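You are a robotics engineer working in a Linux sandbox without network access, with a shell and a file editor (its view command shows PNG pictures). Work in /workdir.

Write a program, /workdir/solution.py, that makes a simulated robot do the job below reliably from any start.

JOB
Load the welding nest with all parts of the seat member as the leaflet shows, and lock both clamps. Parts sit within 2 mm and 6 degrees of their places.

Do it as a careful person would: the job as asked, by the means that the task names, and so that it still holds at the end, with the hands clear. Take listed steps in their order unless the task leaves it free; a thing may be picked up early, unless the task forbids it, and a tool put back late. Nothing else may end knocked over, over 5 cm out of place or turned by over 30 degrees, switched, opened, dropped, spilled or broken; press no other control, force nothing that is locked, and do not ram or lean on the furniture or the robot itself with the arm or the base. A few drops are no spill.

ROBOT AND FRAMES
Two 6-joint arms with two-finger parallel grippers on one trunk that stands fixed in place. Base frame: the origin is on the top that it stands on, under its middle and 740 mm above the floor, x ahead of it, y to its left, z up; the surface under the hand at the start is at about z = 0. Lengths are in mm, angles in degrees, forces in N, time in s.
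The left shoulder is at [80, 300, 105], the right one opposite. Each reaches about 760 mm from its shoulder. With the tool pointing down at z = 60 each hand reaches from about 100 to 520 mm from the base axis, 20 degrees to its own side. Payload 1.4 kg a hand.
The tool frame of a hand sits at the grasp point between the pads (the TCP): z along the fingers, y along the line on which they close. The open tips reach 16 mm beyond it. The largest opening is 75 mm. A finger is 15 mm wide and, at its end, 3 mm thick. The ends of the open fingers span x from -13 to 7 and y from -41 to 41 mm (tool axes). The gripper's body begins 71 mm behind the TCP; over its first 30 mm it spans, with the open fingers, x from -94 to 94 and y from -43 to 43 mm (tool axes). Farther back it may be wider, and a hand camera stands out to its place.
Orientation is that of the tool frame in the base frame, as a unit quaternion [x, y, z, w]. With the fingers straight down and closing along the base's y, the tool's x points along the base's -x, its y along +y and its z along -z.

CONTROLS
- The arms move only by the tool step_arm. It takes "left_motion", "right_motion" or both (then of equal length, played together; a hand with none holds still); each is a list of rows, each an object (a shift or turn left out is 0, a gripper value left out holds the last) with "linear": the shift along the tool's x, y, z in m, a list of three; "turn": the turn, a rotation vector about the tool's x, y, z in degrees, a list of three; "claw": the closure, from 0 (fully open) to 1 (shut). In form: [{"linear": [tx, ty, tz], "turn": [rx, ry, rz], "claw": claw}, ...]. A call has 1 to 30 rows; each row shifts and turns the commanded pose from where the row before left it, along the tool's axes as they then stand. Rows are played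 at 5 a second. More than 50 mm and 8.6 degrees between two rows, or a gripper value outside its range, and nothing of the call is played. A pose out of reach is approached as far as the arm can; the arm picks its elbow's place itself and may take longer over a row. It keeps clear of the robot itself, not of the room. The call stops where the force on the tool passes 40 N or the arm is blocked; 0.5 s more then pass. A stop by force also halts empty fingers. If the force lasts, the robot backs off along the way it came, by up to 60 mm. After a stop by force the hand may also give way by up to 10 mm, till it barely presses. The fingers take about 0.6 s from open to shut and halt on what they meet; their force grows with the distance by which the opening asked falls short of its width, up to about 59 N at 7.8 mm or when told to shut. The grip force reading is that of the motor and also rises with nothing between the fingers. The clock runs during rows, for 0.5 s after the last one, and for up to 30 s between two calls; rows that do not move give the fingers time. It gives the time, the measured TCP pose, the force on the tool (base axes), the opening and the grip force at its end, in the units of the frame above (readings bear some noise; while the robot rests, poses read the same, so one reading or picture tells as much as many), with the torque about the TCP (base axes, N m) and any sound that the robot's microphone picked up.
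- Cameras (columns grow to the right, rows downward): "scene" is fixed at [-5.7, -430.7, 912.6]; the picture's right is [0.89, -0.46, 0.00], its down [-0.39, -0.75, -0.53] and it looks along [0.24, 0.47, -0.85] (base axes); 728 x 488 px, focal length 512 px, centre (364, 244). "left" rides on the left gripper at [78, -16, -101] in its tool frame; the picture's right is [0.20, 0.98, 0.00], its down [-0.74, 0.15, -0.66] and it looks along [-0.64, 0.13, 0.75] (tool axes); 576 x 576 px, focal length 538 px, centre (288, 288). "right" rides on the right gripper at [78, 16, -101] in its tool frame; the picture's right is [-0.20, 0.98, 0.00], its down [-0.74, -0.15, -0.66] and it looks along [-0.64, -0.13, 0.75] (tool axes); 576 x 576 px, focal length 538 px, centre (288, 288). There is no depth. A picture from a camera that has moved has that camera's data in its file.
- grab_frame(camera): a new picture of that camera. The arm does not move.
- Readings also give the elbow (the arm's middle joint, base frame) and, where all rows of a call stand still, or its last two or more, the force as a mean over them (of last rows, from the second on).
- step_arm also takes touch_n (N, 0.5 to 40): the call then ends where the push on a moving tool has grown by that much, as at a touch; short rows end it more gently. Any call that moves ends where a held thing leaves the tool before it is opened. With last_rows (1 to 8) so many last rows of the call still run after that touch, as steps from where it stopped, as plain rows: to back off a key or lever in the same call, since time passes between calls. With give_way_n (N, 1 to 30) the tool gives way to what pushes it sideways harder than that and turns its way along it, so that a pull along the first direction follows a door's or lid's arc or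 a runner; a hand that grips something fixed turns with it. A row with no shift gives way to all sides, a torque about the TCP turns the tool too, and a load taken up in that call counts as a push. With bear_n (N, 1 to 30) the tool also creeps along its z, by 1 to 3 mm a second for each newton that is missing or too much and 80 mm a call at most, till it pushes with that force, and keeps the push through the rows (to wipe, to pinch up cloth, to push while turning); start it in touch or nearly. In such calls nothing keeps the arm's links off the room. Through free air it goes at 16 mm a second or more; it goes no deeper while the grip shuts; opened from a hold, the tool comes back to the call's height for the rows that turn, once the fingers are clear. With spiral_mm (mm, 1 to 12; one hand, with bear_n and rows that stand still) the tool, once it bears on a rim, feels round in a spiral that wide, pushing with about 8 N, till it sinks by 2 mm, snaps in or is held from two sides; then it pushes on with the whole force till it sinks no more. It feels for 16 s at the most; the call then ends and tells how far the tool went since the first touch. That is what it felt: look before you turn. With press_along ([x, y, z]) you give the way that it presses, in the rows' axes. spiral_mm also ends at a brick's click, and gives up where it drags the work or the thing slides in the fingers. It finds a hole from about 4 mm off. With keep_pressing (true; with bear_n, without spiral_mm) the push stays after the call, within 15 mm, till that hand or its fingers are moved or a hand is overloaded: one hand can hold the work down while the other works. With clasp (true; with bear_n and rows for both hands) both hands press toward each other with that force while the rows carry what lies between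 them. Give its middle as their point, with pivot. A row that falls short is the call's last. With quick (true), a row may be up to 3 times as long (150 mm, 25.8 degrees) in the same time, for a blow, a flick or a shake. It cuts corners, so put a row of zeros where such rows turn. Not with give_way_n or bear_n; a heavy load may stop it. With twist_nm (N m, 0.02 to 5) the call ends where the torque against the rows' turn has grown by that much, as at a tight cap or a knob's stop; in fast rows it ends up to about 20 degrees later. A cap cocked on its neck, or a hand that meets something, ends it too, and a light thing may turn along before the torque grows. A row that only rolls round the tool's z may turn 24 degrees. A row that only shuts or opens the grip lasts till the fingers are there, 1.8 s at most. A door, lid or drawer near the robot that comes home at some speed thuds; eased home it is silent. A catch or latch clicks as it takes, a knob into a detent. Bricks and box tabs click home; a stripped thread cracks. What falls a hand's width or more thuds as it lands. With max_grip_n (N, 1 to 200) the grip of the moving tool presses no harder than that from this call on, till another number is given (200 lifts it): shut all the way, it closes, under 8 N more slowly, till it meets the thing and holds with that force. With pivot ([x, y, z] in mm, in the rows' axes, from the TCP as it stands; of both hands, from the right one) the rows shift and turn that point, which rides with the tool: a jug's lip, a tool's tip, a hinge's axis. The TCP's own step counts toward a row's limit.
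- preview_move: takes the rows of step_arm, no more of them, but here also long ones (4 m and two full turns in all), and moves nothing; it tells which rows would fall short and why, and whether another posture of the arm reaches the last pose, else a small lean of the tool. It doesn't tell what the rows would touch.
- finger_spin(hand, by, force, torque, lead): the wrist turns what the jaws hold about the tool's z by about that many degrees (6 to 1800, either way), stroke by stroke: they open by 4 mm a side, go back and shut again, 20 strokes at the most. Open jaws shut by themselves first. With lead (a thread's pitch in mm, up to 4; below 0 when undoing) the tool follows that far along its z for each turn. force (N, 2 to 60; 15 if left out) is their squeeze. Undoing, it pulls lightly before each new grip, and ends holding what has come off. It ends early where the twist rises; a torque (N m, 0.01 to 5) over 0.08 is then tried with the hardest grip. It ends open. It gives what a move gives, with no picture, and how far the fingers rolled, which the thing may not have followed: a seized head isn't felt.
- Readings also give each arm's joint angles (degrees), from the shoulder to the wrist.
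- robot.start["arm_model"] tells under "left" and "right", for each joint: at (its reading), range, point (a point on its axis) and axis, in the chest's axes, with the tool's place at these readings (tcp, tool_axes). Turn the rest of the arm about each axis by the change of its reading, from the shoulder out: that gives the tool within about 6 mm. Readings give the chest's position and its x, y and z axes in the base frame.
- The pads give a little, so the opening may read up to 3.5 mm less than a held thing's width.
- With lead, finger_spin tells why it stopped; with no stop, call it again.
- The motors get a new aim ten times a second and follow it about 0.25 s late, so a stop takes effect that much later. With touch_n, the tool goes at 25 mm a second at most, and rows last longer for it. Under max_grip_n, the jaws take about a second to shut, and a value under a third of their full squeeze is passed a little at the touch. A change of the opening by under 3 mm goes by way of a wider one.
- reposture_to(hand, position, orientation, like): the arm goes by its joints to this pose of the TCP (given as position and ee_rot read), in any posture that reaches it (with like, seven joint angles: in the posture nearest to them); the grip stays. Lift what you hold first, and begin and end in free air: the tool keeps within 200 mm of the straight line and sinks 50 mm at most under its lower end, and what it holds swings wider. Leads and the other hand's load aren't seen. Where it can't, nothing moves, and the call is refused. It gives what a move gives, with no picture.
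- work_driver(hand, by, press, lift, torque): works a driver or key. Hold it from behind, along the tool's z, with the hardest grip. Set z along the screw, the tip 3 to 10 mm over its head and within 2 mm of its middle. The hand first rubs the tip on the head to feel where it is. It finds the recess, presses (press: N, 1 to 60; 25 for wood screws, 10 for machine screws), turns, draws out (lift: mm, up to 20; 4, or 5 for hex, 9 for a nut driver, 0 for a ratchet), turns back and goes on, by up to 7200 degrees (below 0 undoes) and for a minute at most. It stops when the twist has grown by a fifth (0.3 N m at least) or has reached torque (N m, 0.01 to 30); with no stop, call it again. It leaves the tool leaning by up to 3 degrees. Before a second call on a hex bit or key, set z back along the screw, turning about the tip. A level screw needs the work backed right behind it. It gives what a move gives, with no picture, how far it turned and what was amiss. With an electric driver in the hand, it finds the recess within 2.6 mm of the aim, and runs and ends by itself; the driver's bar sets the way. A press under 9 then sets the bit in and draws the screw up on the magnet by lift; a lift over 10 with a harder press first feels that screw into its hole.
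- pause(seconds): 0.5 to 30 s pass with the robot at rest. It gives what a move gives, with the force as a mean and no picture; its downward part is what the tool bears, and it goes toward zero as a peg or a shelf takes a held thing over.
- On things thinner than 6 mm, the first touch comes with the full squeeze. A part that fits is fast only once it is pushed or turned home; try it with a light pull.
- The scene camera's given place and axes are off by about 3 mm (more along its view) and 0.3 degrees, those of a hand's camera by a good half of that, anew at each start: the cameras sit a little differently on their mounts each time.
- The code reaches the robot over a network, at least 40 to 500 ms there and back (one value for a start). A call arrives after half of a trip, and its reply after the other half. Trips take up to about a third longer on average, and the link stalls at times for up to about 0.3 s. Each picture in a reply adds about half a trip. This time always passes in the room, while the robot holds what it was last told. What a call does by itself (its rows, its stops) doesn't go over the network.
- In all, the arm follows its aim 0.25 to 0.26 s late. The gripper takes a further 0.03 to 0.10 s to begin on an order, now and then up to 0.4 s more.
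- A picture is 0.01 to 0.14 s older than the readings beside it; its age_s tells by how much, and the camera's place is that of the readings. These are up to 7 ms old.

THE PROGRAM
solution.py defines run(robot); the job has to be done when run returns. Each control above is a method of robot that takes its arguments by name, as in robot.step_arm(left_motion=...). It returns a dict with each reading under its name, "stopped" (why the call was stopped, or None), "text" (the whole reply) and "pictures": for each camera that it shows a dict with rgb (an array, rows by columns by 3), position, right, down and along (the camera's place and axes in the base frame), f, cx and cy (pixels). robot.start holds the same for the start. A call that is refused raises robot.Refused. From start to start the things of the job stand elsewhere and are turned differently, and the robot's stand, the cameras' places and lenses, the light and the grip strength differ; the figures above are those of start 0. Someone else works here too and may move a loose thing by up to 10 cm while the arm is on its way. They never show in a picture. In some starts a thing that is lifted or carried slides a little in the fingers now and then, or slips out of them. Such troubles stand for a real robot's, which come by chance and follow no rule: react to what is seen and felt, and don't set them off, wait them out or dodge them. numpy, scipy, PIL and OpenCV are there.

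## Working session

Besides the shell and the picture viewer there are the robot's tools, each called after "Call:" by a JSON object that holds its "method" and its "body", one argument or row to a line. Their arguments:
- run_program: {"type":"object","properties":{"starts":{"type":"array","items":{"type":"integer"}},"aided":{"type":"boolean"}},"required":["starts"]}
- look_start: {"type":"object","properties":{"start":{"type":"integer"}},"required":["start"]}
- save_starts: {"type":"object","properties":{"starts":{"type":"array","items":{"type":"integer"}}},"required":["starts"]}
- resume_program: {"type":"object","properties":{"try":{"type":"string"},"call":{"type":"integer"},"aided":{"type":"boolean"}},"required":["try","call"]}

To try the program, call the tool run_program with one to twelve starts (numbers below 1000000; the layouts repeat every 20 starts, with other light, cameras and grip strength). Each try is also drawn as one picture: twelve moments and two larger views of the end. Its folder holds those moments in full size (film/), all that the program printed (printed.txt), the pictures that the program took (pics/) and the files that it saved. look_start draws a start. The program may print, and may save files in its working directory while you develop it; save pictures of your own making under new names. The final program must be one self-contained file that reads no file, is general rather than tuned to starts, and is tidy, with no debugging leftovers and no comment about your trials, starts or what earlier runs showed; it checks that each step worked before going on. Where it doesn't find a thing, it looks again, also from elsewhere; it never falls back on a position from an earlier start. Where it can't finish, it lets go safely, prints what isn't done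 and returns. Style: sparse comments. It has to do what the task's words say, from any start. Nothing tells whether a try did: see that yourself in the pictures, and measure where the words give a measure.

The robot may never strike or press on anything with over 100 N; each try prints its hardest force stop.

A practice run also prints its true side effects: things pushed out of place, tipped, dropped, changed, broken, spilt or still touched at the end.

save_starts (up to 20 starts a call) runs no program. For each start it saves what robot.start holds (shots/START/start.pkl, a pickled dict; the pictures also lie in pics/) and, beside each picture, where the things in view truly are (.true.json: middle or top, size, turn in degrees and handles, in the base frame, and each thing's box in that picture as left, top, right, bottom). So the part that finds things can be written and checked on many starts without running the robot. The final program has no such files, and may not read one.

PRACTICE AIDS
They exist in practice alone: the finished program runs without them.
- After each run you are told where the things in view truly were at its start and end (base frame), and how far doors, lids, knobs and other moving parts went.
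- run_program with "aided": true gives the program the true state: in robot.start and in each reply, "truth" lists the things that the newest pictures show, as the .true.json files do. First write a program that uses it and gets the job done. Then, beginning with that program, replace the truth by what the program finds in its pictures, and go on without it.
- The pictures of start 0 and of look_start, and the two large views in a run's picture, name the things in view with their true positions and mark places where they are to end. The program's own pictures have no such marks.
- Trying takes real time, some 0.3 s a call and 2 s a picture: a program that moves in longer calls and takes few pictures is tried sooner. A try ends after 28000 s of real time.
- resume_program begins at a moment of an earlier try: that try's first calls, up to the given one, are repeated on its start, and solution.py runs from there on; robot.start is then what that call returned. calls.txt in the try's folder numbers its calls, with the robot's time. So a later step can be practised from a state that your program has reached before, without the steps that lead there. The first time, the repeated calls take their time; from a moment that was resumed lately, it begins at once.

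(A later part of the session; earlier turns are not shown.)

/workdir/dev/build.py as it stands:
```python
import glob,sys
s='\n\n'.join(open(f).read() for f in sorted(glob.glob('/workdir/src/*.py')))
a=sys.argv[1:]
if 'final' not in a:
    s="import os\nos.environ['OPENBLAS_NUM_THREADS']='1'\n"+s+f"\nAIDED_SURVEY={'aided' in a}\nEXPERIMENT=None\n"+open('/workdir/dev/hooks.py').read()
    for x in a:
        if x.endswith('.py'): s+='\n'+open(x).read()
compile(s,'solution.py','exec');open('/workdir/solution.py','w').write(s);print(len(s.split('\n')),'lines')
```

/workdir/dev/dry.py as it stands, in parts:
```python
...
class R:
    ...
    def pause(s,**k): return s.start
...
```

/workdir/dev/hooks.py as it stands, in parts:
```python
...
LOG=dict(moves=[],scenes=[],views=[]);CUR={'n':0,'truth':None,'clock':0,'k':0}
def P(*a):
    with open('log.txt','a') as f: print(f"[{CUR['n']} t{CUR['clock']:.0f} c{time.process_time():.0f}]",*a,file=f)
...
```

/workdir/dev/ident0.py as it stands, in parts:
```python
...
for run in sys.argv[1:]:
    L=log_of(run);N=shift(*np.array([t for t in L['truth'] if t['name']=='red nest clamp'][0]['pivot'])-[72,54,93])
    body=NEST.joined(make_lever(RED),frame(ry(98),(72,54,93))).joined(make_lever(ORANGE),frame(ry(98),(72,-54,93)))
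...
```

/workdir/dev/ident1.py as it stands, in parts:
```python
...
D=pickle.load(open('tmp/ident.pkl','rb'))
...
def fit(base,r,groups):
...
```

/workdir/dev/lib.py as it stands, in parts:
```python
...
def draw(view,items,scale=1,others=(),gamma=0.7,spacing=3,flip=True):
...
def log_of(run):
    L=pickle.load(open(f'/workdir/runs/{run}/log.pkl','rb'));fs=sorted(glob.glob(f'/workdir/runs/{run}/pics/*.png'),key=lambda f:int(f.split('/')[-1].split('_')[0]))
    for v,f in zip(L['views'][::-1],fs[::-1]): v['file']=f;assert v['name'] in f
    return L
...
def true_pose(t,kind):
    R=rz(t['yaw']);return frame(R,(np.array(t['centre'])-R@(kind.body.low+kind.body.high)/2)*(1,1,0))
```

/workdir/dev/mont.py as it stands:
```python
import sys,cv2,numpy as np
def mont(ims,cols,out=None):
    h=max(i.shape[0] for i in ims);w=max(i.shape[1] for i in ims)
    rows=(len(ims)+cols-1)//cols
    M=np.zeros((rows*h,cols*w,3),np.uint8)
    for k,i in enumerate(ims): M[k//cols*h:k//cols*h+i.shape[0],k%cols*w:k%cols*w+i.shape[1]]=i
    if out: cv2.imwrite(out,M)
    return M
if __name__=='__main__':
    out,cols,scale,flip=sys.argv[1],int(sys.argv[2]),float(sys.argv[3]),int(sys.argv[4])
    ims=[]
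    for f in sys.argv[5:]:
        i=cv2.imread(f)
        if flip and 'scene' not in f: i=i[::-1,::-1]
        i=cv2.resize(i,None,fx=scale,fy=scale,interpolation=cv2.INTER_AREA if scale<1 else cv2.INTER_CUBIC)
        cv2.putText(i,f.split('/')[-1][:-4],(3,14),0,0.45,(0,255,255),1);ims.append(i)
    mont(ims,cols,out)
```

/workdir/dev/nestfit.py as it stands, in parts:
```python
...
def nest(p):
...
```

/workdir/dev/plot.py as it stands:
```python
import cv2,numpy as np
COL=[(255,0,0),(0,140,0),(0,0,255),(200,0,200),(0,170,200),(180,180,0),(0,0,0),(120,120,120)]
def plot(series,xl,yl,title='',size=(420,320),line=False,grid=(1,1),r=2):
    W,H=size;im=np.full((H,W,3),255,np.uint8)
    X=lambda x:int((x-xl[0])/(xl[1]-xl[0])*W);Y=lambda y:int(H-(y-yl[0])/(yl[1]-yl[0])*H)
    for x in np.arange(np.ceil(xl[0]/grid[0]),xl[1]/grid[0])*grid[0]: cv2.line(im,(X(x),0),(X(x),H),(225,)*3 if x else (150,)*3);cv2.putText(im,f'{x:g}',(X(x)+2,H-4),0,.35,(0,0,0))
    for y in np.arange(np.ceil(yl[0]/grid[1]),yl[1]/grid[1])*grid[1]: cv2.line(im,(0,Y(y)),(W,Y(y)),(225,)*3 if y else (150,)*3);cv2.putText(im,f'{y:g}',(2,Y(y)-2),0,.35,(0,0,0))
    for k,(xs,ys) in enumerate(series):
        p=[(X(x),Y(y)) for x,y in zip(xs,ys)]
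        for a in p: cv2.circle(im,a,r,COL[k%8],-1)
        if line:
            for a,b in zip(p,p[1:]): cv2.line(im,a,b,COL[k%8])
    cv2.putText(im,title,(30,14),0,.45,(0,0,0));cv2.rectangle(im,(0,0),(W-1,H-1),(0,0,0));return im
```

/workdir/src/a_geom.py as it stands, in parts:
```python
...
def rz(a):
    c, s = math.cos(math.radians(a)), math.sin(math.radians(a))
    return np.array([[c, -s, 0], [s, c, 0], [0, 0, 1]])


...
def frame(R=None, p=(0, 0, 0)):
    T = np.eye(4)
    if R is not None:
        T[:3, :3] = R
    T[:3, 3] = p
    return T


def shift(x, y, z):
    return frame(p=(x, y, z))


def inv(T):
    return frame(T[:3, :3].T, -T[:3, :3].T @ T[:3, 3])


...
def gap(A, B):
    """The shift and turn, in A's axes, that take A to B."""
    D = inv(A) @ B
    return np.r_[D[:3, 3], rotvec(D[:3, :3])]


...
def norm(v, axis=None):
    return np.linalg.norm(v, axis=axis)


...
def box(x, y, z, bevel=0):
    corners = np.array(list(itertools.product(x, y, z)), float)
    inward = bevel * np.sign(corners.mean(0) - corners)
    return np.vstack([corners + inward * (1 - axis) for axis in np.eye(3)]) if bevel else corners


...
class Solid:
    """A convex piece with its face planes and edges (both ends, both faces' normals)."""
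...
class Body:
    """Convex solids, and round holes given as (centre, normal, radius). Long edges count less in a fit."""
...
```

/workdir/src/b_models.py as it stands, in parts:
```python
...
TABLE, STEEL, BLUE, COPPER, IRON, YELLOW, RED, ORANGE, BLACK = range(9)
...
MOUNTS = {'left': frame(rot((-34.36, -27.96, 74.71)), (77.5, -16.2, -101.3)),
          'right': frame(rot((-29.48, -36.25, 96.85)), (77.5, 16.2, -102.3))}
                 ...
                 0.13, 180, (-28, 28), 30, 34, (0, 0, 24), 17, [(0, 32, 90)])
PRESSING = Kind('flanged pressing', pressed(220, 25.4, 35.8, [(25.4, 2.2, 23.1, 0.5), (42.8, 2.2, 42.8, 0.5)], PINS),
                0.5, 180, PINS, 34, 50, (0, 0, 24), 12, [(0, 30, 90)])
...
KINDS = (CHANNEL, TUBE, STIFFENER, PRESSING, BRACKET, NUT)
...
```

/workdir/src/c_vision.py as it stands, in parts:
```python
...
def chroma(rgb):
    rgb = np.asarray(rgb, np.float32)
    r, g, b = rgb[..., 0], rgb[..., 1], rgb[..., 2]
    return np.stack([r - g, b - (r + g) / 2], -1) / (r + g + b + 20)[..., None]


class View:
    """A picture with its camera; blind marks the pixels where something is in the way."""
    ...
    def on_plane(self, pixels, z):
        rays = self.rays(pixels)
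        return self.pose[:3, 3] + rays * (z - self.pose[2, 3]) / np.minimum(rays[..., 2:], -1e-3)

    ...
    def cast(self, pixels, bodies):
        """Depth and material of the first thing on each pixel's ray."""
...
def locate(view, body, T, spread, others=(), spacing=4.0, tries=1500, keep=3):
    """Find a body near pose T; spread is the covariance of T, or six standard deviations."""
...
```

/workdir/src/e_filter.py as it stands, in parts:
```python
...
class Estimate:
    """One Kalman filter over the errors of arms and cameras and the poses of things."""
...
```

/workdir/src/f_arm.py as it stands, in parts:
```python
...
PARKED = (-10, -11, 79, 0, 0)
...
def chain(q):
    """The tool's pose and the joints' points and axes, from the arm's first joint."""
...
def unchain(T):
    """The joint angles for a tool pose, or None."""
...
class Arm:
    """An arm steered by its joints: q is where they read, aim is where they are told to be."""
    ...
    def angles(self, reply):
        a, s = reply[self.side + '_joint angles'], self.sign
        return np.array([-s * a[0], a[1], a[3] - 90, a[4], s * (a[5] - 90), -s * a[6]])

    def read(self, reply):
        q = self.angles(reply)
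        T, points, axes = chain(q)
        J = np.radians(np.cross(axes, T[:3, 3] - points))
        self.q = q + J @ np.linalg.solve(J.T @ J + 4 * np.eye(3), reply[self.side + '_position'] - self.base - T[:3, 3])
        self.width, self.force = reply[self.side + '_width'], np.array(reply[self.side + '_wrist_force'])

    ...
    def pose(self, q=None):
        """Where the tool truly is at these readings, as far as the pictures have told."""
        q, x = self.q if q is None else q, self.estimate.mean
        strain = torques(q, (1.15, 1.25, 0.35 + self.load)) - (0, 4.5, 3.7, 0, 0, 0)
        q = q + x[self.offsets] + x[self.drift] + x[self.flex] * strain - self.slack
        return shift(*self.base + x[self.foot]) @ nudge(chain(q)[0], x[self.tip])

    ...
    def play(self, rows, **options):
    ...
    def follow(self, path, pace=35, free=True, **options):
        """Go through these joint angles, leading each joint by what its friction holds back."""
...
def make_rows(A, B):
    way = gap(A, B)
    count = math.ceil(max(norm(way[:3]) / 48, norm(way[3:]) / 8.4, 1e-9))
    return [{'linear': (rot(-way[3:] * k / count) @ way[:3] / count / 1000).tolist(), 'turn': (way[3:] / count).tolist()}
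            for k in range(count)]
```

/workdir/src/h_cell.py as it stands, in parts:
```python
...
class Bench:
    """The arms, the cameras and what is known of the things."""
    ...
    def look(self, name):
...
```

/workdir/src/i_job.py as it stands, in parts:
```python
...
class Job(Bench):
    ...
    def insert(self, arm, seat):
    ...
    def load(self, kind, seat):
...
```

```bash
cd /workdir; sed -i 's/pressed(220, 25.4, 35.8, \[(25.4, 2.2, 23.1, 0.5)/pressed(220, 25.1, 35.8, [(25.1, 2.1, 22.8, 0.4)/; s/(42.8, 2.2, 42.8, 0.5)/(42.8, 2.1, 42.8, 0.4)/' src/b_models.py; cat > dev/truth.py <<'E'
from lib import *
import collections
A=collections.defaultdict(list)
def add(n,ts):
    for t in ts or []:
        L=A[n%20];same=[u for u in L if u['name']==t['name']];most={k.name:len(k.seats) for k in KINDS}.get(t['name'],1)
        if len(same)<most and all(norm(np.subtract(u['centre'],t['centre']))>15 for u in same): L.append(t)
for f in glob.glob('shots/*/pics/*.true.json'): add(int(f.split('/')[1]),json.load(open(f))['things'])
for f in glob.glob('runs/*/log.pkl'):
    L=pickle.load(open(f,'rb'))
    if isinstance(L,dict) and 'truth' in L: add(int(f.split('start')[1].split('/')[0]),L['truth'])
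pickle.dump(dict(A),open('tmp/truth.pkl','wb'))
for n in range(20):
    g=lambda s:[t for t in A[n] if t['name']==s]
    print(n,[len(g(k.name)) for k in KINDS],g('red nest clamp')[0]['pivot'],[(t['centre'][:2],t['yaw'],t['size'][1]) for t in g('leaflet')],[(t['name'],t['centre'][:2]) for t in A[n] if t['name'] not in [k.name for k in KINDS]+['leaflet'] and 'clamp' not in t['name']][:2])
E
python3 dev/truth.py
```

```text
0 [1, 2, 1, 1, 2, 4] [387.0, 154.0, 93.0] [([696.0, 137.0], -89.0, 193.0)] []
1 [1, 2, 1, 1, 2, 3] [387.0, 104.0, 93.0] [([720.0, 123.0], -95.0, 193.0)] []
2 [1, 2, 1, 1, 2, 4] [387.0, 254.0, 93.0] [([705.0, 294.0], -91.0, 193.0)] []
3 [1, 2, 1, 1, 2, 4] [387.0, 354.0, 93.0] [([688.0, 389.0], -91.0, 193.0)] [('long copper arm', [185.0, -878.0])]
4 [1, 2, 1, 1, 2, 4] [387.0, 354.0, 93.0] [([716.0, 309.0], -90.0, 193.0)] []
5 [1, 2, 1, 1, 2, 4] [387.0, 354.0, 93.0] [([708.0, 313.0], -85.0, 193.0)] []
6 [1, 2, 1, 1, 2, 4] [387.0, 254.0, 93.0] [] []
7 [1, 2, 1, 1, 2, 4] [387.0, -146.0, 93.0] [([700.0, -252.0], -86.0, 193.0)] [('notebook', [730.0, 350.0])]
8 [1, 2, 1, 1, 2, 4] [387.0, 354.0, 93.0] [] []
9 [1, 2, 1, 1, 2, 4] [387.0, 254.0, 93.0] [] []
10 [1, 2, 1, 1, 2, 4] [387.0, -146.0, 93.0] [] [('notebook', [730.0, 350.0])]
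11 [1, 2, 1, 1, 2, 3] [337.0, 4.0, 93.0] [([665.0, -8.0], -82.0, 193.0)] [('notebook', [680.0, 500.0])]
12 [1, 2, 1, 1, 2, 4] [387.0, 354.0, 93.0] [([713.0, 192.0], -90.0, 193.0)] []
13 [1, 2, 1, 1, 2, 4] [387.0, 254.0, 93.0] [([708.0, 150.0], -98.0, 193.0)] []
14 [1, 2, 1, 1, 2, 4] [387.0, 254.0, 93.0] [([717.0, 146.0], -89.0, 193.0)] []
15 [1, 1, 1, 1, 2, 3] [387.0, -46.0, 93.0] [([661.0, -173.0], -77.0, 193.0)] [('notebook', [730.0, 450.0])]
16 [1, 2, 1, 1, 2, 3] [387.0, 154.0, 93.0] [([717.0, 37.0], -100.0, 193.0)] []
17 [1, 2, 1, 1, 2, 4] [337.0, 304.0, 93.0] [([672.0, 291.0], -90.0, 193.0)] []
18 [1, 2, 1, 1, 2, 4] [387.0, -146.0, 93.0] [] [('notebook', [730.0, 350.0])]
19 [1, 2, 1, 1, 2, 4] [387.0, -146.0, 93.0] [([721.0, -168.0], -77.0, 193.0)] [('notebook', [730.0, 350.0])]
```

```bash
cd /workdir; cat > dev/data.py <<'E'
from lib import *
TRUTH=pickle.load(open('/workdir/tmp/truth.pkl','rb'))
for n,c,y in((6,(686,97),-94),(10,(577,-146),-102)): TRUTH[n].append(dict(name='leaflet',centre=[*c,133],yaw=y))
def nest_of(n): return shift(*np.array([t for t in TRUTH[n%20] if t['name']=='red nest clamp'][0]['pivot'])-[72,54,93])
def parts_of(n): return [(k,true_pose(t,k)) for k in KINDS for t in TRUTH[n%20] if t['name']==k.name]
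class Still:
    class Refused(Exception): pass
    def __init__(s,n): s.start=pickle.load(open(f'/workdir/shots/{n}/start.pkl','rb'))
    def grab_frame(s,camera): return s.start
E
cat > dev/chroma1.py <<'E'
from data import *
ims=[];Z=[]
LF=Body([Solid([(x,y+d,z) for x in(-210,210) for d in(0,2) for y,z in((-96.5,0),(38,265))],STEEL),Solid(box((-210,210),(-95,96.5),(0,2)),STEEL)])
for n in range(40):
    b=Bench(Still(n));v=b.look('scene');N=nest_of(n)
    px=np.mgrid[0:v.width:2,0:v.height:2].reshape(2,-1).T.astype(float);P=v.on_plane(px,0)
    m=v.cast(px,[(b.nest.body,N)]+[(k.body,T) for k,T in parts_of(n)])[1].reshape(v.width//2,-1).T
    zone=((P[:,0]>0)&(P[:,0]<470)&(abs(P[:,1]-N[1,3])<450)).reshape(v.width//2,-1).T;ok=~v.blind[::2,::2]
    soft=cv2.GaussianBlur(v.rgb,(0,0),1.3)[::2,::2]
    tab=ndimage.binary_erosion((m==TABLE)&zone&ok,iterations=4);st=ndimage.binary_erosion((m==STEEL)&ok,iterations=1)
    ref=np.median(soft[tab],0);c=chroma(soft*ref.mean()/ref)*1000
    ct=c[tab];ct=ct[norm(ct,1)<35]
    if st.sum()>20:
        Z.append((np.cov(ct.T),np.cov(c[st][norm(c[st]-np.median(c[st],0),1)<50].T),np.median(c[st],0)))
        if n%3==0: print(n,ref.round(),(1000*chroma(ref)).round(),'sd',ct.std(0).round(1),np.corrcoef(ct.T)[0,1].round(2),'steel',np.percentile(c[st],[15,50,85],0).T.ravel().round())
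    L=[t for t in TRUTH[n%20] if t['name']=='leaflet']
    if L and n in(0,4,10,15): ims.append(draw(v,[(LF,frame(rz(L[0]['yaw']),(*L[0]['centre'][:2],0)))],1,spacing=2))
print([np.mean([z[i] for z in Z],0) for i in range(3)]);w=np.linalg.solve(np.mean([z[0]+z[1] for z in Z],0),np.mean([z[2] for z in Z],0));print(w/w[0])
mont(ims,2,'tmp/m.png')
E
python3 dev/chroma1.py
```

```text
0 [ 97. 100.  91.] [-12. -26.] sd [5.1 1.8] 0.41 steel [15. 19. 20. -0.  4.  7.]
3 [123. 129. 118.] [-17. -21.] sd [3.5 1.6] 0.05 steel [14. 17. 19.  1.  5. 14.]
6 [102. 115. 108.] [-39.  -0.] sd [4.1 1.3] 0.41 steel [16. 20. 29. -1.  2.  5.]
9 [98. 98. 86.] [ -1. -41.] sd [4.3 1.7] 0.31 steel [16. 19. 20. -2.  1.  5.]
12 [ 97. 112. 110.] [-43.  17.] sd [3.8 1.6] 0.26 steel [10. 21. 24. -2.  1.  3.]
15 [101. 112. 100.] [-31. -21.] sd [4.6 2.1] 0.15 steel [10. 18. 21. -1.  3.  6.]
18 [ 93. 102.  99.] [-28.   3.] sd [3.3 1.3] 0.22 steel [18. 21. 24. -1.  2.  3.]
21 [75. 82. 75.] [-29. -14.] sd [4.8 2.7] 0.15 steel [10. 19. 22. -4. -0.  2.]
24 [106. 106.  93.] [  0. -41.] sd [3.3 1.9] -0.16 steel [ 5. 17. 20. -3.  2. 20.]
27 [112. 116. 100.] [-11. -40.] sd [3.9 1.5] 0.13 steel [15. 21. 23. -3.  0.  3.]
30 [ 93. 100.  94.] [-23.  -9.] sd [5.9 2.7] 0.33 steel [15. 19. 21.  3.  7. 14.]
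33 [79. 86. 77.] [-25. -19.] sd [3.4 1.8] 0.13 steel [16. 21. 24. -0.  5.  8.]
36 [107. 114.  99.] [-22. -32.] sd [3.1 1.9] -0.02 steel [14. 21. 24. -2.  2.  5.]
39 [ 99. 100.  83.] [ -1. -56.] sd [3.2 1.5] -0.11 steel [16. 21. 22. -1.  6. 12.]
[array([[16.52,  1.05],
       [ 1.05,  3.54]]), array([[24.  ,  0.32],
       [ 0.32, 28.24]]), array([19.59,  2.51], dtype=float32)]
[1.   0.12]
```

View /workdir/tmp/m.png

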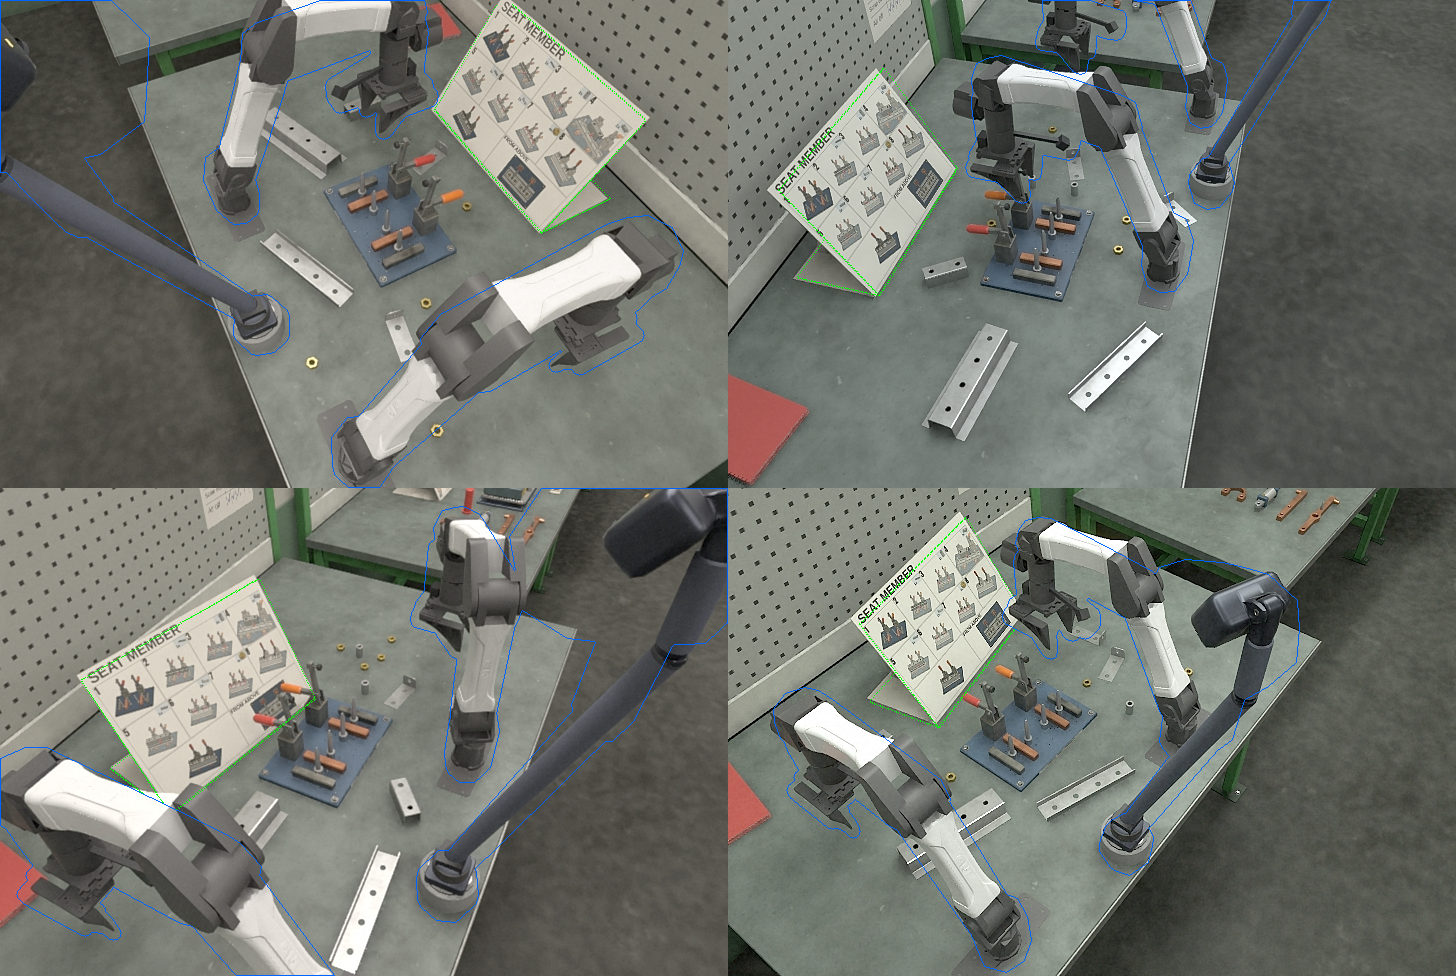

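```bash
cd /workdir; cat > /tmp/a.py <<'E'
import sys;sys.path.insert(0,'/workdir/dev')
from data import *
G={'left':[],'right':[]};F=[]
for n in range(40):
    s=Still(n).start
    for h in G:
        T=frame(Rotation.from_quat(s[h+'_ee_rot']).as_matrix(),s[h+'_position']);G[h].append(np.r_[gap(MOUNTS[h],inv(T)@View(s['pictures'][h]).pose),s['pictures'][h]['f']])
for h in G: print(h,np.mean(G[h],0),np.std(G[h],0),np.abs(G[h]).max(0))
for n in(1,2,3,5,9,10): print(n,G['left'][n],G['right'][n])
def LF(top,z=265,y0=-96.5): return Body([Solid([(x,y+d,z) for x in(-210,210) for d in(0,1) for y,z in((y0,1),(top,z))],STEEL),Solid(box((-210,210),(-95,96.5),(0,1.5)),STEEL)])
V=[]
for n in(0,4,10,15,7,12):
    b=Bench(Still(n));v=b.look('scene');L=[t for t in TRUTH[n%20] if t['name']=='leaflet'][0];V.append((v,frame(rz(L['yaw']),(*L['centre'][:2],0))))
for top in(45,50,54,58,62,66): print(top,[round(np.mean([locate(v,LF(top,z),T,[4,4,4,.5,.5,1]).score for v,T in V]),2) for z in(258,262,265)])
E
python3 /tmp/a.py
```

```text
left [  0.03   0.06   0.03  -0.     0.     0.   538.2 ] [0.77 0.65 0.52 0.05 0.08 0.06 0.  ] [  1.32   1.17   1.02   0.13   0.19   0.12 538.2 ]
right [ -0.05  -0.    -0.1   -0.02   0.01  -0.   538.2 ] [0.23 0.23 0.27 0.07 0.09 0.06 0.  ] [  0.5    0.57   0.65   0.17   0.17   0.12 538.2 ]
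1 [ -0.83   0.23   0.15  -0.02  -0.06  -0.02 538.2 ] [ -0.38  -0.43   0.21  -0.08   0.03   0.   538.2 ]
2 [ -0.7   -0.47  -0.23   0.08  -0.1    0.01 538.2 ] [ -0.09   0.06   0.1    0.04  -0.1    0.03 538.2 ]
3 [ -0.    -0.96  -0.89  -0.02   0.03   0.01 538.2 ] [ -0.4    0.06  -0.32   0.02   0.12   0.07 538.2 ]
5 [ -0.43  -1.14  -0.93   0.05  -0.07  -0.1  538.2 ] [  0.13  -0.05  -0.47   0.06  -0.16  -0.03 538.2 ]
9 [  0.18   0.52   0.56   0.    -0.14   0.01 538.2 ] [  0.1   -0.28   0.42  -0.06  -0.13  -0.06 538.2 ]
10 [ -0.5    0.42   0.45  -0.03   0.02   0.12 538.2 ] [ -0.28   0.37  -0.19   0.1    0.14   0.11 538.2 ]Traceback (most recent call last):
  File "/tmp/a.py", line 14, in <module>
    for top in(45,50,54,58,62,66): print(top,[round(np.mean([locate(v,LF(top,z),T,[4,4,4,.5,.5,1]).score for v,T in V]),2) for z in(258,262,265)])
                                                                      ~~^^^^^^^
  File "/tmp/a.py", line 10, in LF
    def LF(top,z=265,y0=-96.5): return Body([Solid([(x,y+d,z) for x in(-210,210) for d in(0,1) for y,z in((y0,1),(top,z))],STEEL),Solid(box((-210,210),(-95,96.5),(0,1.5)),STEEL)])
                                                                                                                      ^
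UnboundLocalError: cannot access local variable 'z' where it is not associated with a value
```

```bash
cd /workdir; cat > /tmp/a.py <<'E'
import sys;sys.path.insert(0,'/workdir/dev')
from data import *
for h in('left','right'):
    A=[];B=[]
    for n in range(40):
        r=Still(n);s=r.start;a=Arm(r,h,Estimate());T=shift(60,300*a.sign,105)@chain(a.angles(s))[0]
        A.append(gap(T,frame(Rotation.from_quat(s[h+'_ee_rot']).as_matrix(),s[h+'_position'])));B.append(gap(T,View(s['pictures'][h]).pose@inv(MOUNTS[h])))
        if norm(a.base-(60,300*a.sign,105)): print(n,a.base)
    print(h,'pose-fk',np.mean(A,0),np.std(A,0),'cam-fk',np.mean(B,0),np.std(B,0))
for run in('010_start9','012_start2'):
  L=log_of(run)
  for i,h in enumerate(('left','right')):
    B=[]
    for v in L['views']:
        if v['name']==h:
            p=json.load(open(v['file'][:-3]+'json'));p['rgb']=np.zeros((2,2,3));B.append(gap(shift(60,300-600*i,105)@chain(v['q'][i])[0],View(p).pose@inv(MOUNTS[h])))
    print(run,h,np.mean(B,0),np.std(B,0))
def LF(top,h=265,y0=-96.5): return Body([Solid([(x,y+d,z) for x in(-210,210) for d in(0,1) for y,z in((y0,1),(top,h))],STEEL),Solid(box((-210,210),(-95,96.5),(0,1.5)),STEEL)])
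V=[]
for n in(0,4,10,15,7,12):
    b=Bench(Still(n));v=b.look('scene');L=[t for t in TRUTH[n%20] if t['name']=='leaflet'][0];V.append((v,frame(rz(L['yaw']),(*L['centre'][:2],0))))
for top in(45,50,54,58,62,66): print(top,[round(np.mean([locate(v,LF(top,z),T,[4,4,4,.5,.5,1]).score for v,T in V]),2) for z in(258,262,265)])
E
python3 /tmp/a.py
```

```text
20 [ 60. 300. 106.]
left pose-fk [-0.01  0.06 -0.01  0.01  0.01 -0.02] [0.19 0.22 0.2  0.05 0.06 0.07] cam-fk [-0.07  0.11 -0.03  0.    0.   -0.02] [0.82 0.84 0.22 0.07 0.07 0.06]
right pose-fk [ 0.01 -0.    0.01 -0.01  0.01 -0.01] [0.19 0.18 0.23 0.05 0.07 0.07] cam-fk [ 0.05 -0.03 -0.09 -0.01 -0.   -0.02] [0.27 0.32 0.25 0.08 0.07 0.06]
010_start9 left [-0.46  0.11  0.15  0.08 -0.08  0.01] [1.07 1.05 0.47 0.18 0.23 0.23]
010_start9 right [-0.17 -0.35  0.44  0.07  0.05 -0.01] [0.69 0.6  0.28 0.11 0.19 0.25]
012_start2 left [ 0.03 -0.55  0.05  0.02  0.04  0.01] [0.95 0.7  0.3  0.1  0.14 0.13]
012_start2 right [ 0.05 -0.06  0.02 -0.01 -0.01 -0.01] [0.24 0.46 0.3  0.11 0.04 0.08]
45 [np.float64(0.86), np.float64(0.87), np.float64(0.88)]
50 [np.float64(0.88), np.float64(0.89), np.float64(0.89)]
54 [np.float64(0.88), np.float64(0.89), np.float64(0.88)]
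58 [np.float64(0.88), np.float64(0.88), np.float64(0.88)]
62 [np.float64(0.87), np.float64(0.87), np.float64(0.86)]
66 [np.float64(0.85), np.float64(0.83), np.float64(0.81)]
```

```bash
cd /workdir; cat > dev/ident3.py <<'E'
from ident1 import *
G=dict(off=[2]*6,foot=[8]*3,tip=[4]*3+[1.5]*3,flex=[.4]*6,lead=[.2]*6,back=[.2]*6);D=[]
for run,side,b,r in sets:
    V={v['n']:v for v in log_of(run)['views']};out=[]
    for x in r:
        p=json.load(open(V[x['n']]['file'][:-3]+'json'));p['rgb']=np.zeros((2,2,3));x['q1']=x['q'];x['q2']=unchain(shift(*-b)@View(p).pose@inv(MOUNTS[side]));D.append(x['q2']-x['q1'])
    for a in(0,.5,1):
        for x in r: x['q']=x['q1']*(1-a)+a*x['q2']
        c,p=fit(b,r,G);out.append(c)
    print(run,side,np.array(out),p['lead'],p['back'])
print(np.std(D,0),np.abs(D).max(0))
E
python3 dev/ident3.py
```

```text
010_start9 left [1.81 1.73 1.76] [ 0.04 -0.06  0.17  0.12  0.13  0.1 ] [ 0.15  0.12 -0.09  0.03  0.03  0.07]
010_start9 right [0.79 0.76 0.77] [ 0.03  0.04  0.06 -0.02  0.09 -0.02] [ 0.02  0.04 -0.02  0.09  0.01  0.1 ]
012_start1 right [0.5  0.46 0.54] [0.08 0.04 0.05 0.09 0.15 0.2 ] [ 0.06  0.02 -0.03 -0.01 -0.02 -0.03]
012_start2 left [1.48 1.44 1.45] [ 0.07  0.1  -0.02  0.12  0.15  0.11] [ 0.11 -0.05  0.03 -0.02  0.02  0.03]
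012_start2 right [1.71 1.72 1.74] [-0.01  0.14  0.1  -0.23  0.09  0.04] [ 0.14 -0.07 -0.13  0.31  0.04  0.03]
012_start3 left [2.84 2.69 2.68] [ 0.07  0.09 -0.13  0.02  0.1   0.19] [ 0.04  0.01  0.11  0.07  0.03 -0.08]
012_start4 left [1.54 1.51 1.52] [ 0.09  0.01  0.03  0.21  0.15 -0.05] [ 0.08  0.06  0.03 -0.06  0.    0.06]
012_start5 left [1.89 1.75 1.71] [ 0.18  0.09  0.15  0.11  0.23 -0.01] [ 0.01 -0.04 -0.1   0.03 -0.04  0.1 ]
012_start10 right [1.68 1.4  1.29] [ 0.18  0.08  0.19  0.11 -0.    0.17] [ 0.04 -0.03 -0.11 -0.04  0.11 -0.04]
[0.14 0.21 0.32 0.32 0.15 0.31] [0.38 0.7  1.6  1.07 1.11 1.73]
```

```bash
cd /workdir; cat > dev/x_servo.py <<'E'

def EXPERIMENT(robot):
    s=Job(robot);R=[]
    def rec(tag,arm,r): R.append(dict(tag=tag,side=arm.side,t=r['clock'],aim=arm.aim.copy(),q=arm.q.copy(),raw=arm.angles(r),F=arm.force,M=r[arm.side+'_ft_torque'],pos=r[arm.side+'_position']))
    def wait(tag,arm,n):
        for _ in range(n): r=robot.pause(seconds=.5);arm.read(r);rec(tag,arm,r)
    for arm,q in zip(s.arms,([0,35,-38,66,10,0],[0,35,-38,66,10,0])):
        q=np.array(q,float);q[0]=25*arm.sign
        rec('go',arm,arm.follow([np.r_[0,PARKED],q]));wait('go+',arm,4)
        for j in(1,2,3):
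            for d in [.3]*4+[-1.5]+[-.3]*9+[1.5]+[.3]*6:
                aim=arm.aim+d*np.eye(6)[j];r=arm.play(make_rows(chain(arm.aim)[0],chain(aim)[0]));arm.aim=aim;rec(f'j{j}',arm,r);wait(f'j{j}+',arm,2)
        arm.follow([np.r_[0,PARKED]])
    LOG['servo']=R
E
python3 dev/build.py aided dev/x_servo.py
```

```text
1412 lines
```

Call:
{"method": "run_program", "body": {
  "starts": [1],
  "aided": true
}}

```text
start 1: the program ran to its end; ended at 393 s after 390 calls; force stops 0; side effects: none; picture: runs/014_start1/film.png
truly, at the start (base frame, mm): narrow channel middle [157.0, 126.0, 9.0], turned -106.0 degrees; short stiffener middle [487.0, 292.0, 16.0], turned 59.0 degrees; flanged pressing middle [339.0, 395.0, 18.0], turned -119.0 degrees; crush tube middle [330.0, -363.0, 16.0], turned -161.0 degrees; seat bracket middle [175.0, -139.0, 15.0], turned -16.0 degrees; crush tube middle [300.0, -158.0, 16.0], turned 85.0 degrees; seat bracket middle [184.0, -226.0, 15.0], turned 167.0 degrees; yellow weld nut middle [434.0, -174.0, 5.0], turned -119.0 degrees; yellow weld nut middle [442.0, -373.0, 5.0], turned 114.0 degrees; yellow weld nut middle [471.0, -307.0, 5.0], turned -153.0 degrees; red nest clamp middle [417.0, 104.0, 106.0], turned to 98.0 degrees (shut -3.0, open 98.0); orange nest clamp middle [417.0, -4.0, 106.0], turned to 98.0 degrees (shut -3.0, open 98.0); leaflet middle [720.0, 123.0, 133.0], turned -95.0 degrees
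truly, at the end (base frame, mm): narrow channel middle [157.0, 126.0, 9.0], turned -106.0 degrees; short stiffener middle [487.0, 292.0, 16.0], turned 59.0 degrees; flanged pressing middle [339.0, 395.0, 18.0], turned -119.0 degrees; crush tube middle [330.0, -363.0, 16.0], turned -161.0 degrees; seat bracket middle [175.0, -139.0, 15.0], turned -16.0 degrees; crush tube middle [300.0, -158.0, 16.0], turned 85.0 degrees; seat bracket middle [184.0, -226.0, 15.0], turned 167.0 degrees; yellow weld nut middle [434.0, -174.0, 5.0], turned -119.0 degrees; yellow weld nut middle [442.0, -373.0, 5.0], turned 114.0 degrees; yellow weld nut middle [471.0, -307.0, 5.0], turned -153.0 degrees; orange nest clamp middle [417.0, -4.0, 106.0], turned to 98.0 degrees (shut -3.0, open 98.0)
truly, parts that move: red nest clamp turns from -3 (shut) to 98 (open) degrees: 98 at the start, 98 to 98 on the way, 98 at the end; orange nest clamp turns from -3 (shut) to 98 (open) degrees: 98 at the start, 98 to 98 on the way, 98 at the end
```

```bash
cd /workdir; cat > dev/servo3.py <<'E'
from lib import *
from plot import plot
R=pickle.load(open('runs/013_start1/log.pkl','rb'))['servo'];ims=[]
for side in('left','right'):
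    for r in R:
        if r['side']==side and r['tag'][:2]=='go': print(side,r['t'],r['aim']-r['raw'],r['pos'],r['F'])
    for j in(1,2,3):
        S=[r for r in R if r['side']==side and r['tag'][:2]==f'j{j}'];t=np.array([r['t'] for r in S]);t-=t[0];q0=S[0]['q']
        ims.append(plot([(t,[r['aim'][j]-q0[j] for r in S]),(t,[r['q'][j]-q0[j] for r in S])]+[(t,[r['q'][k]-q0[k]+2.6+.5*i for r in S]) for i,k in enumerate(k for k in (0,1,2,3) if k!=j)],(0,t[-1]),(-4,4.2),f'{side} J{j+1}',(600,520),True,(5,1)))
mont(ims,3,'tmp/m.png')
E
python3 dev/servo3.py
```

```text
Traceback (most recent call last):
  File "/workdir/dev/servo3.py", line 3, in <module>
    R=pickle.load(open('runs/013_start1/log.pkl','rb'))['servo'];ims=[]
                  ~~~~^^^^^^^^^^^^^^^^^^^^^^^^^^^^^^^^
FileNotFoundError: [Errno 2] No such file or directory: 'runs/013_start1/log.pkl'
```

View /workdir/tmp/m.png

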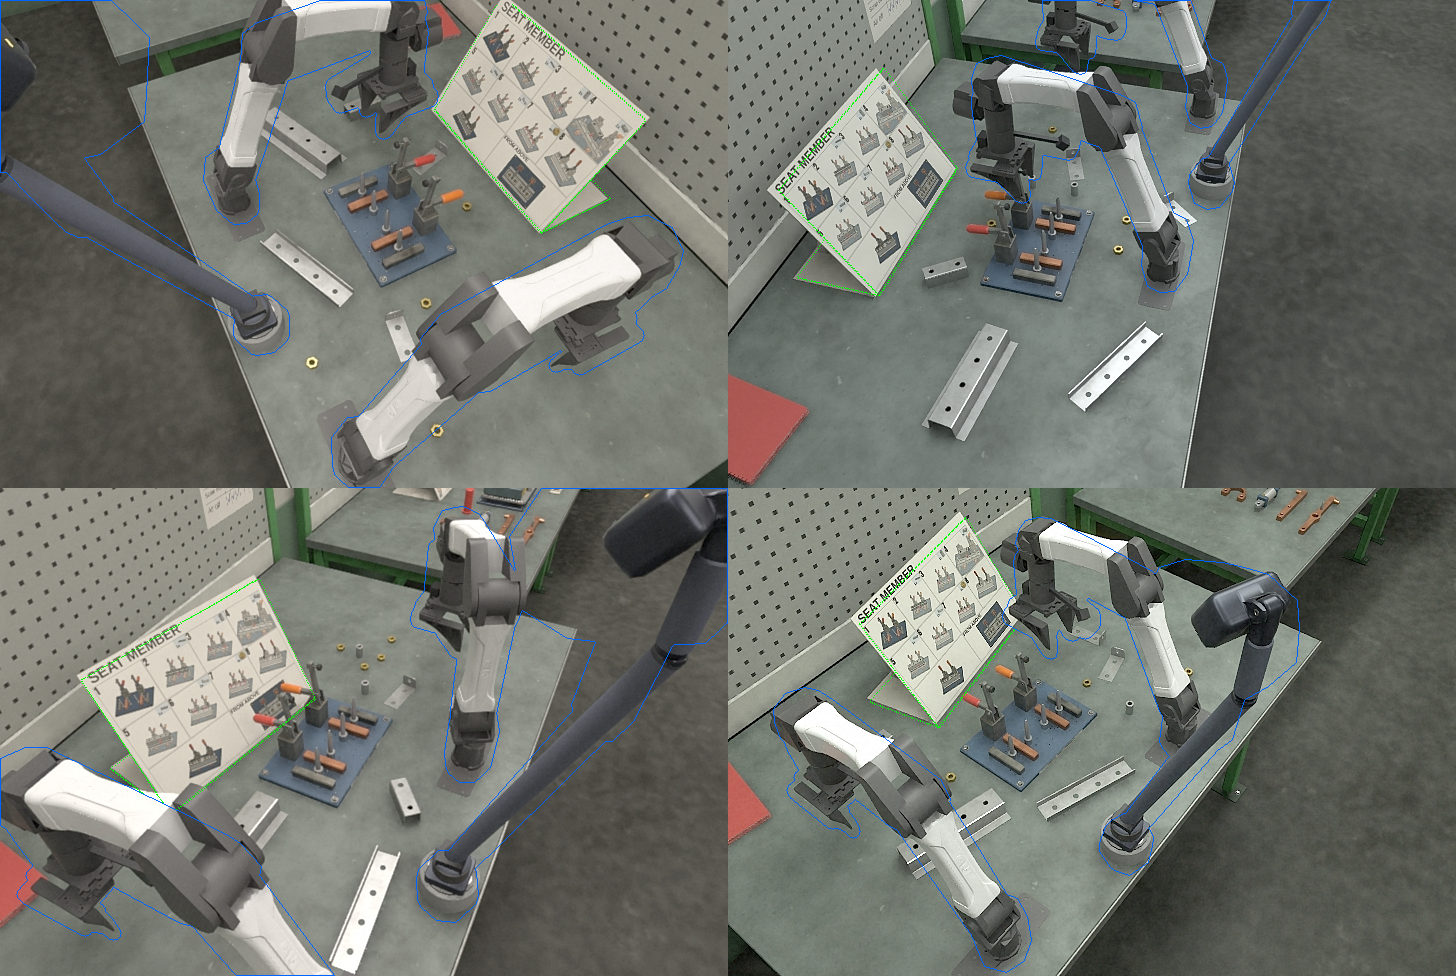

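```bash
cd /workdir; ls; ls src dev runs; wc -l src/*.py dev/*.py
```

```text
dev
pics
runs
shots
solution.py
src
start0
tmp
dev:
__pycache__
an1.py
an2.py
ba0.py
build.py
cal1.py
cal2.py
chroma1.py
data.py
dry.py
fake.py
fing.py
fing2.py
fing3.py
fing4.py
focal.py
grip0.py
hooks.py
ident0.py
ident1.py
ident2.py
ident3.py
kin.py
kin0.py
lev0.py
lev1.py
lib.py
mast.py
mont.py
nestfit.py
nestfit2.py
partfit.py
pfit.py
plan0.py
plan1.py
plot.py
sc1.py
score1.py
score2.py
score3.py
servo1.py
servo2.py
servo3.py
show5.py
truth.py
x_clamp.py
x_servo.py
zoom5.py

runs:
002_start1
003_start0
004_start0
005_start0
006_start0
006_start11
006_start15
006_start3
006_start7
006_start9
007_start0
007_start7
008_start0
008_start7
009_start0
010_start9
011_start1
012_start0
012_start1
012_start10
012_start2
012_start3
012_start4
012_start5
012_start6
012_start7
012_start8
014_start1

src:
a_geom.py
b_models.py
c_vision.py
e_filter.py
f_arm.py
g_room.py
h_cell.py
i_job.py
   161 src/a_geom.py
   111 src/b_models.py
   224 src/c_vision.py
    66 src/e_filter.py
   186 src/f_arm.py
    76 src/g_room.py
   114 src/h_cell.py
   316 src/i_job.py
    21 dev/an1.py
     9 dev/an2.py
    39 dev/ba0.py
     8 dev/build.py
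    30 dev/cal1.py
    22 dev/cal2.py
    19 dev/chroma1.py
     9 dev/data.py
     9 dev/dry.py
    24 dev/fake.py
     9 dev/fing.py
    38 dev/fing2.py
    19 dev/fing3.py
    27 dev/fing4.py
    15 dev/focal.py
    25 dev/grip0.py
   123 dev/hooks.py
    31 dev/ident0.py
    38 dev/ident1.py
     5 dev/ident2.py
    11 dev/ident3.py
    93 dev/kin.py
    18 dev/kin0.py
    22 dev/lev0.py
    21 dev/lev1.py
    27 dev/lib.py
    14 dev/mast.py
    17 dev/mont.py
    29 dev/nestfit.py
    20 dev/nestfit2.py
    51 dev/partfit.py
    29 dev/pfit.py
    30 dev/plan0.py
    24 dev/plan1.py
    13 dev/plot.py
     8 dev/sc1.py
    19 dev/score1.py
    14 dev/score2.py
    19 dev/score3.py
    10 dev/servo1.py
     8 dev/servo2.py
    10 dev/servo3.py
     7 dev/show5.py
    15 dev/truth.py
    11 dev/x_clamp.py
    14 dev/x_servo.py
     7 dev/zoom5.py
  2335 total
```

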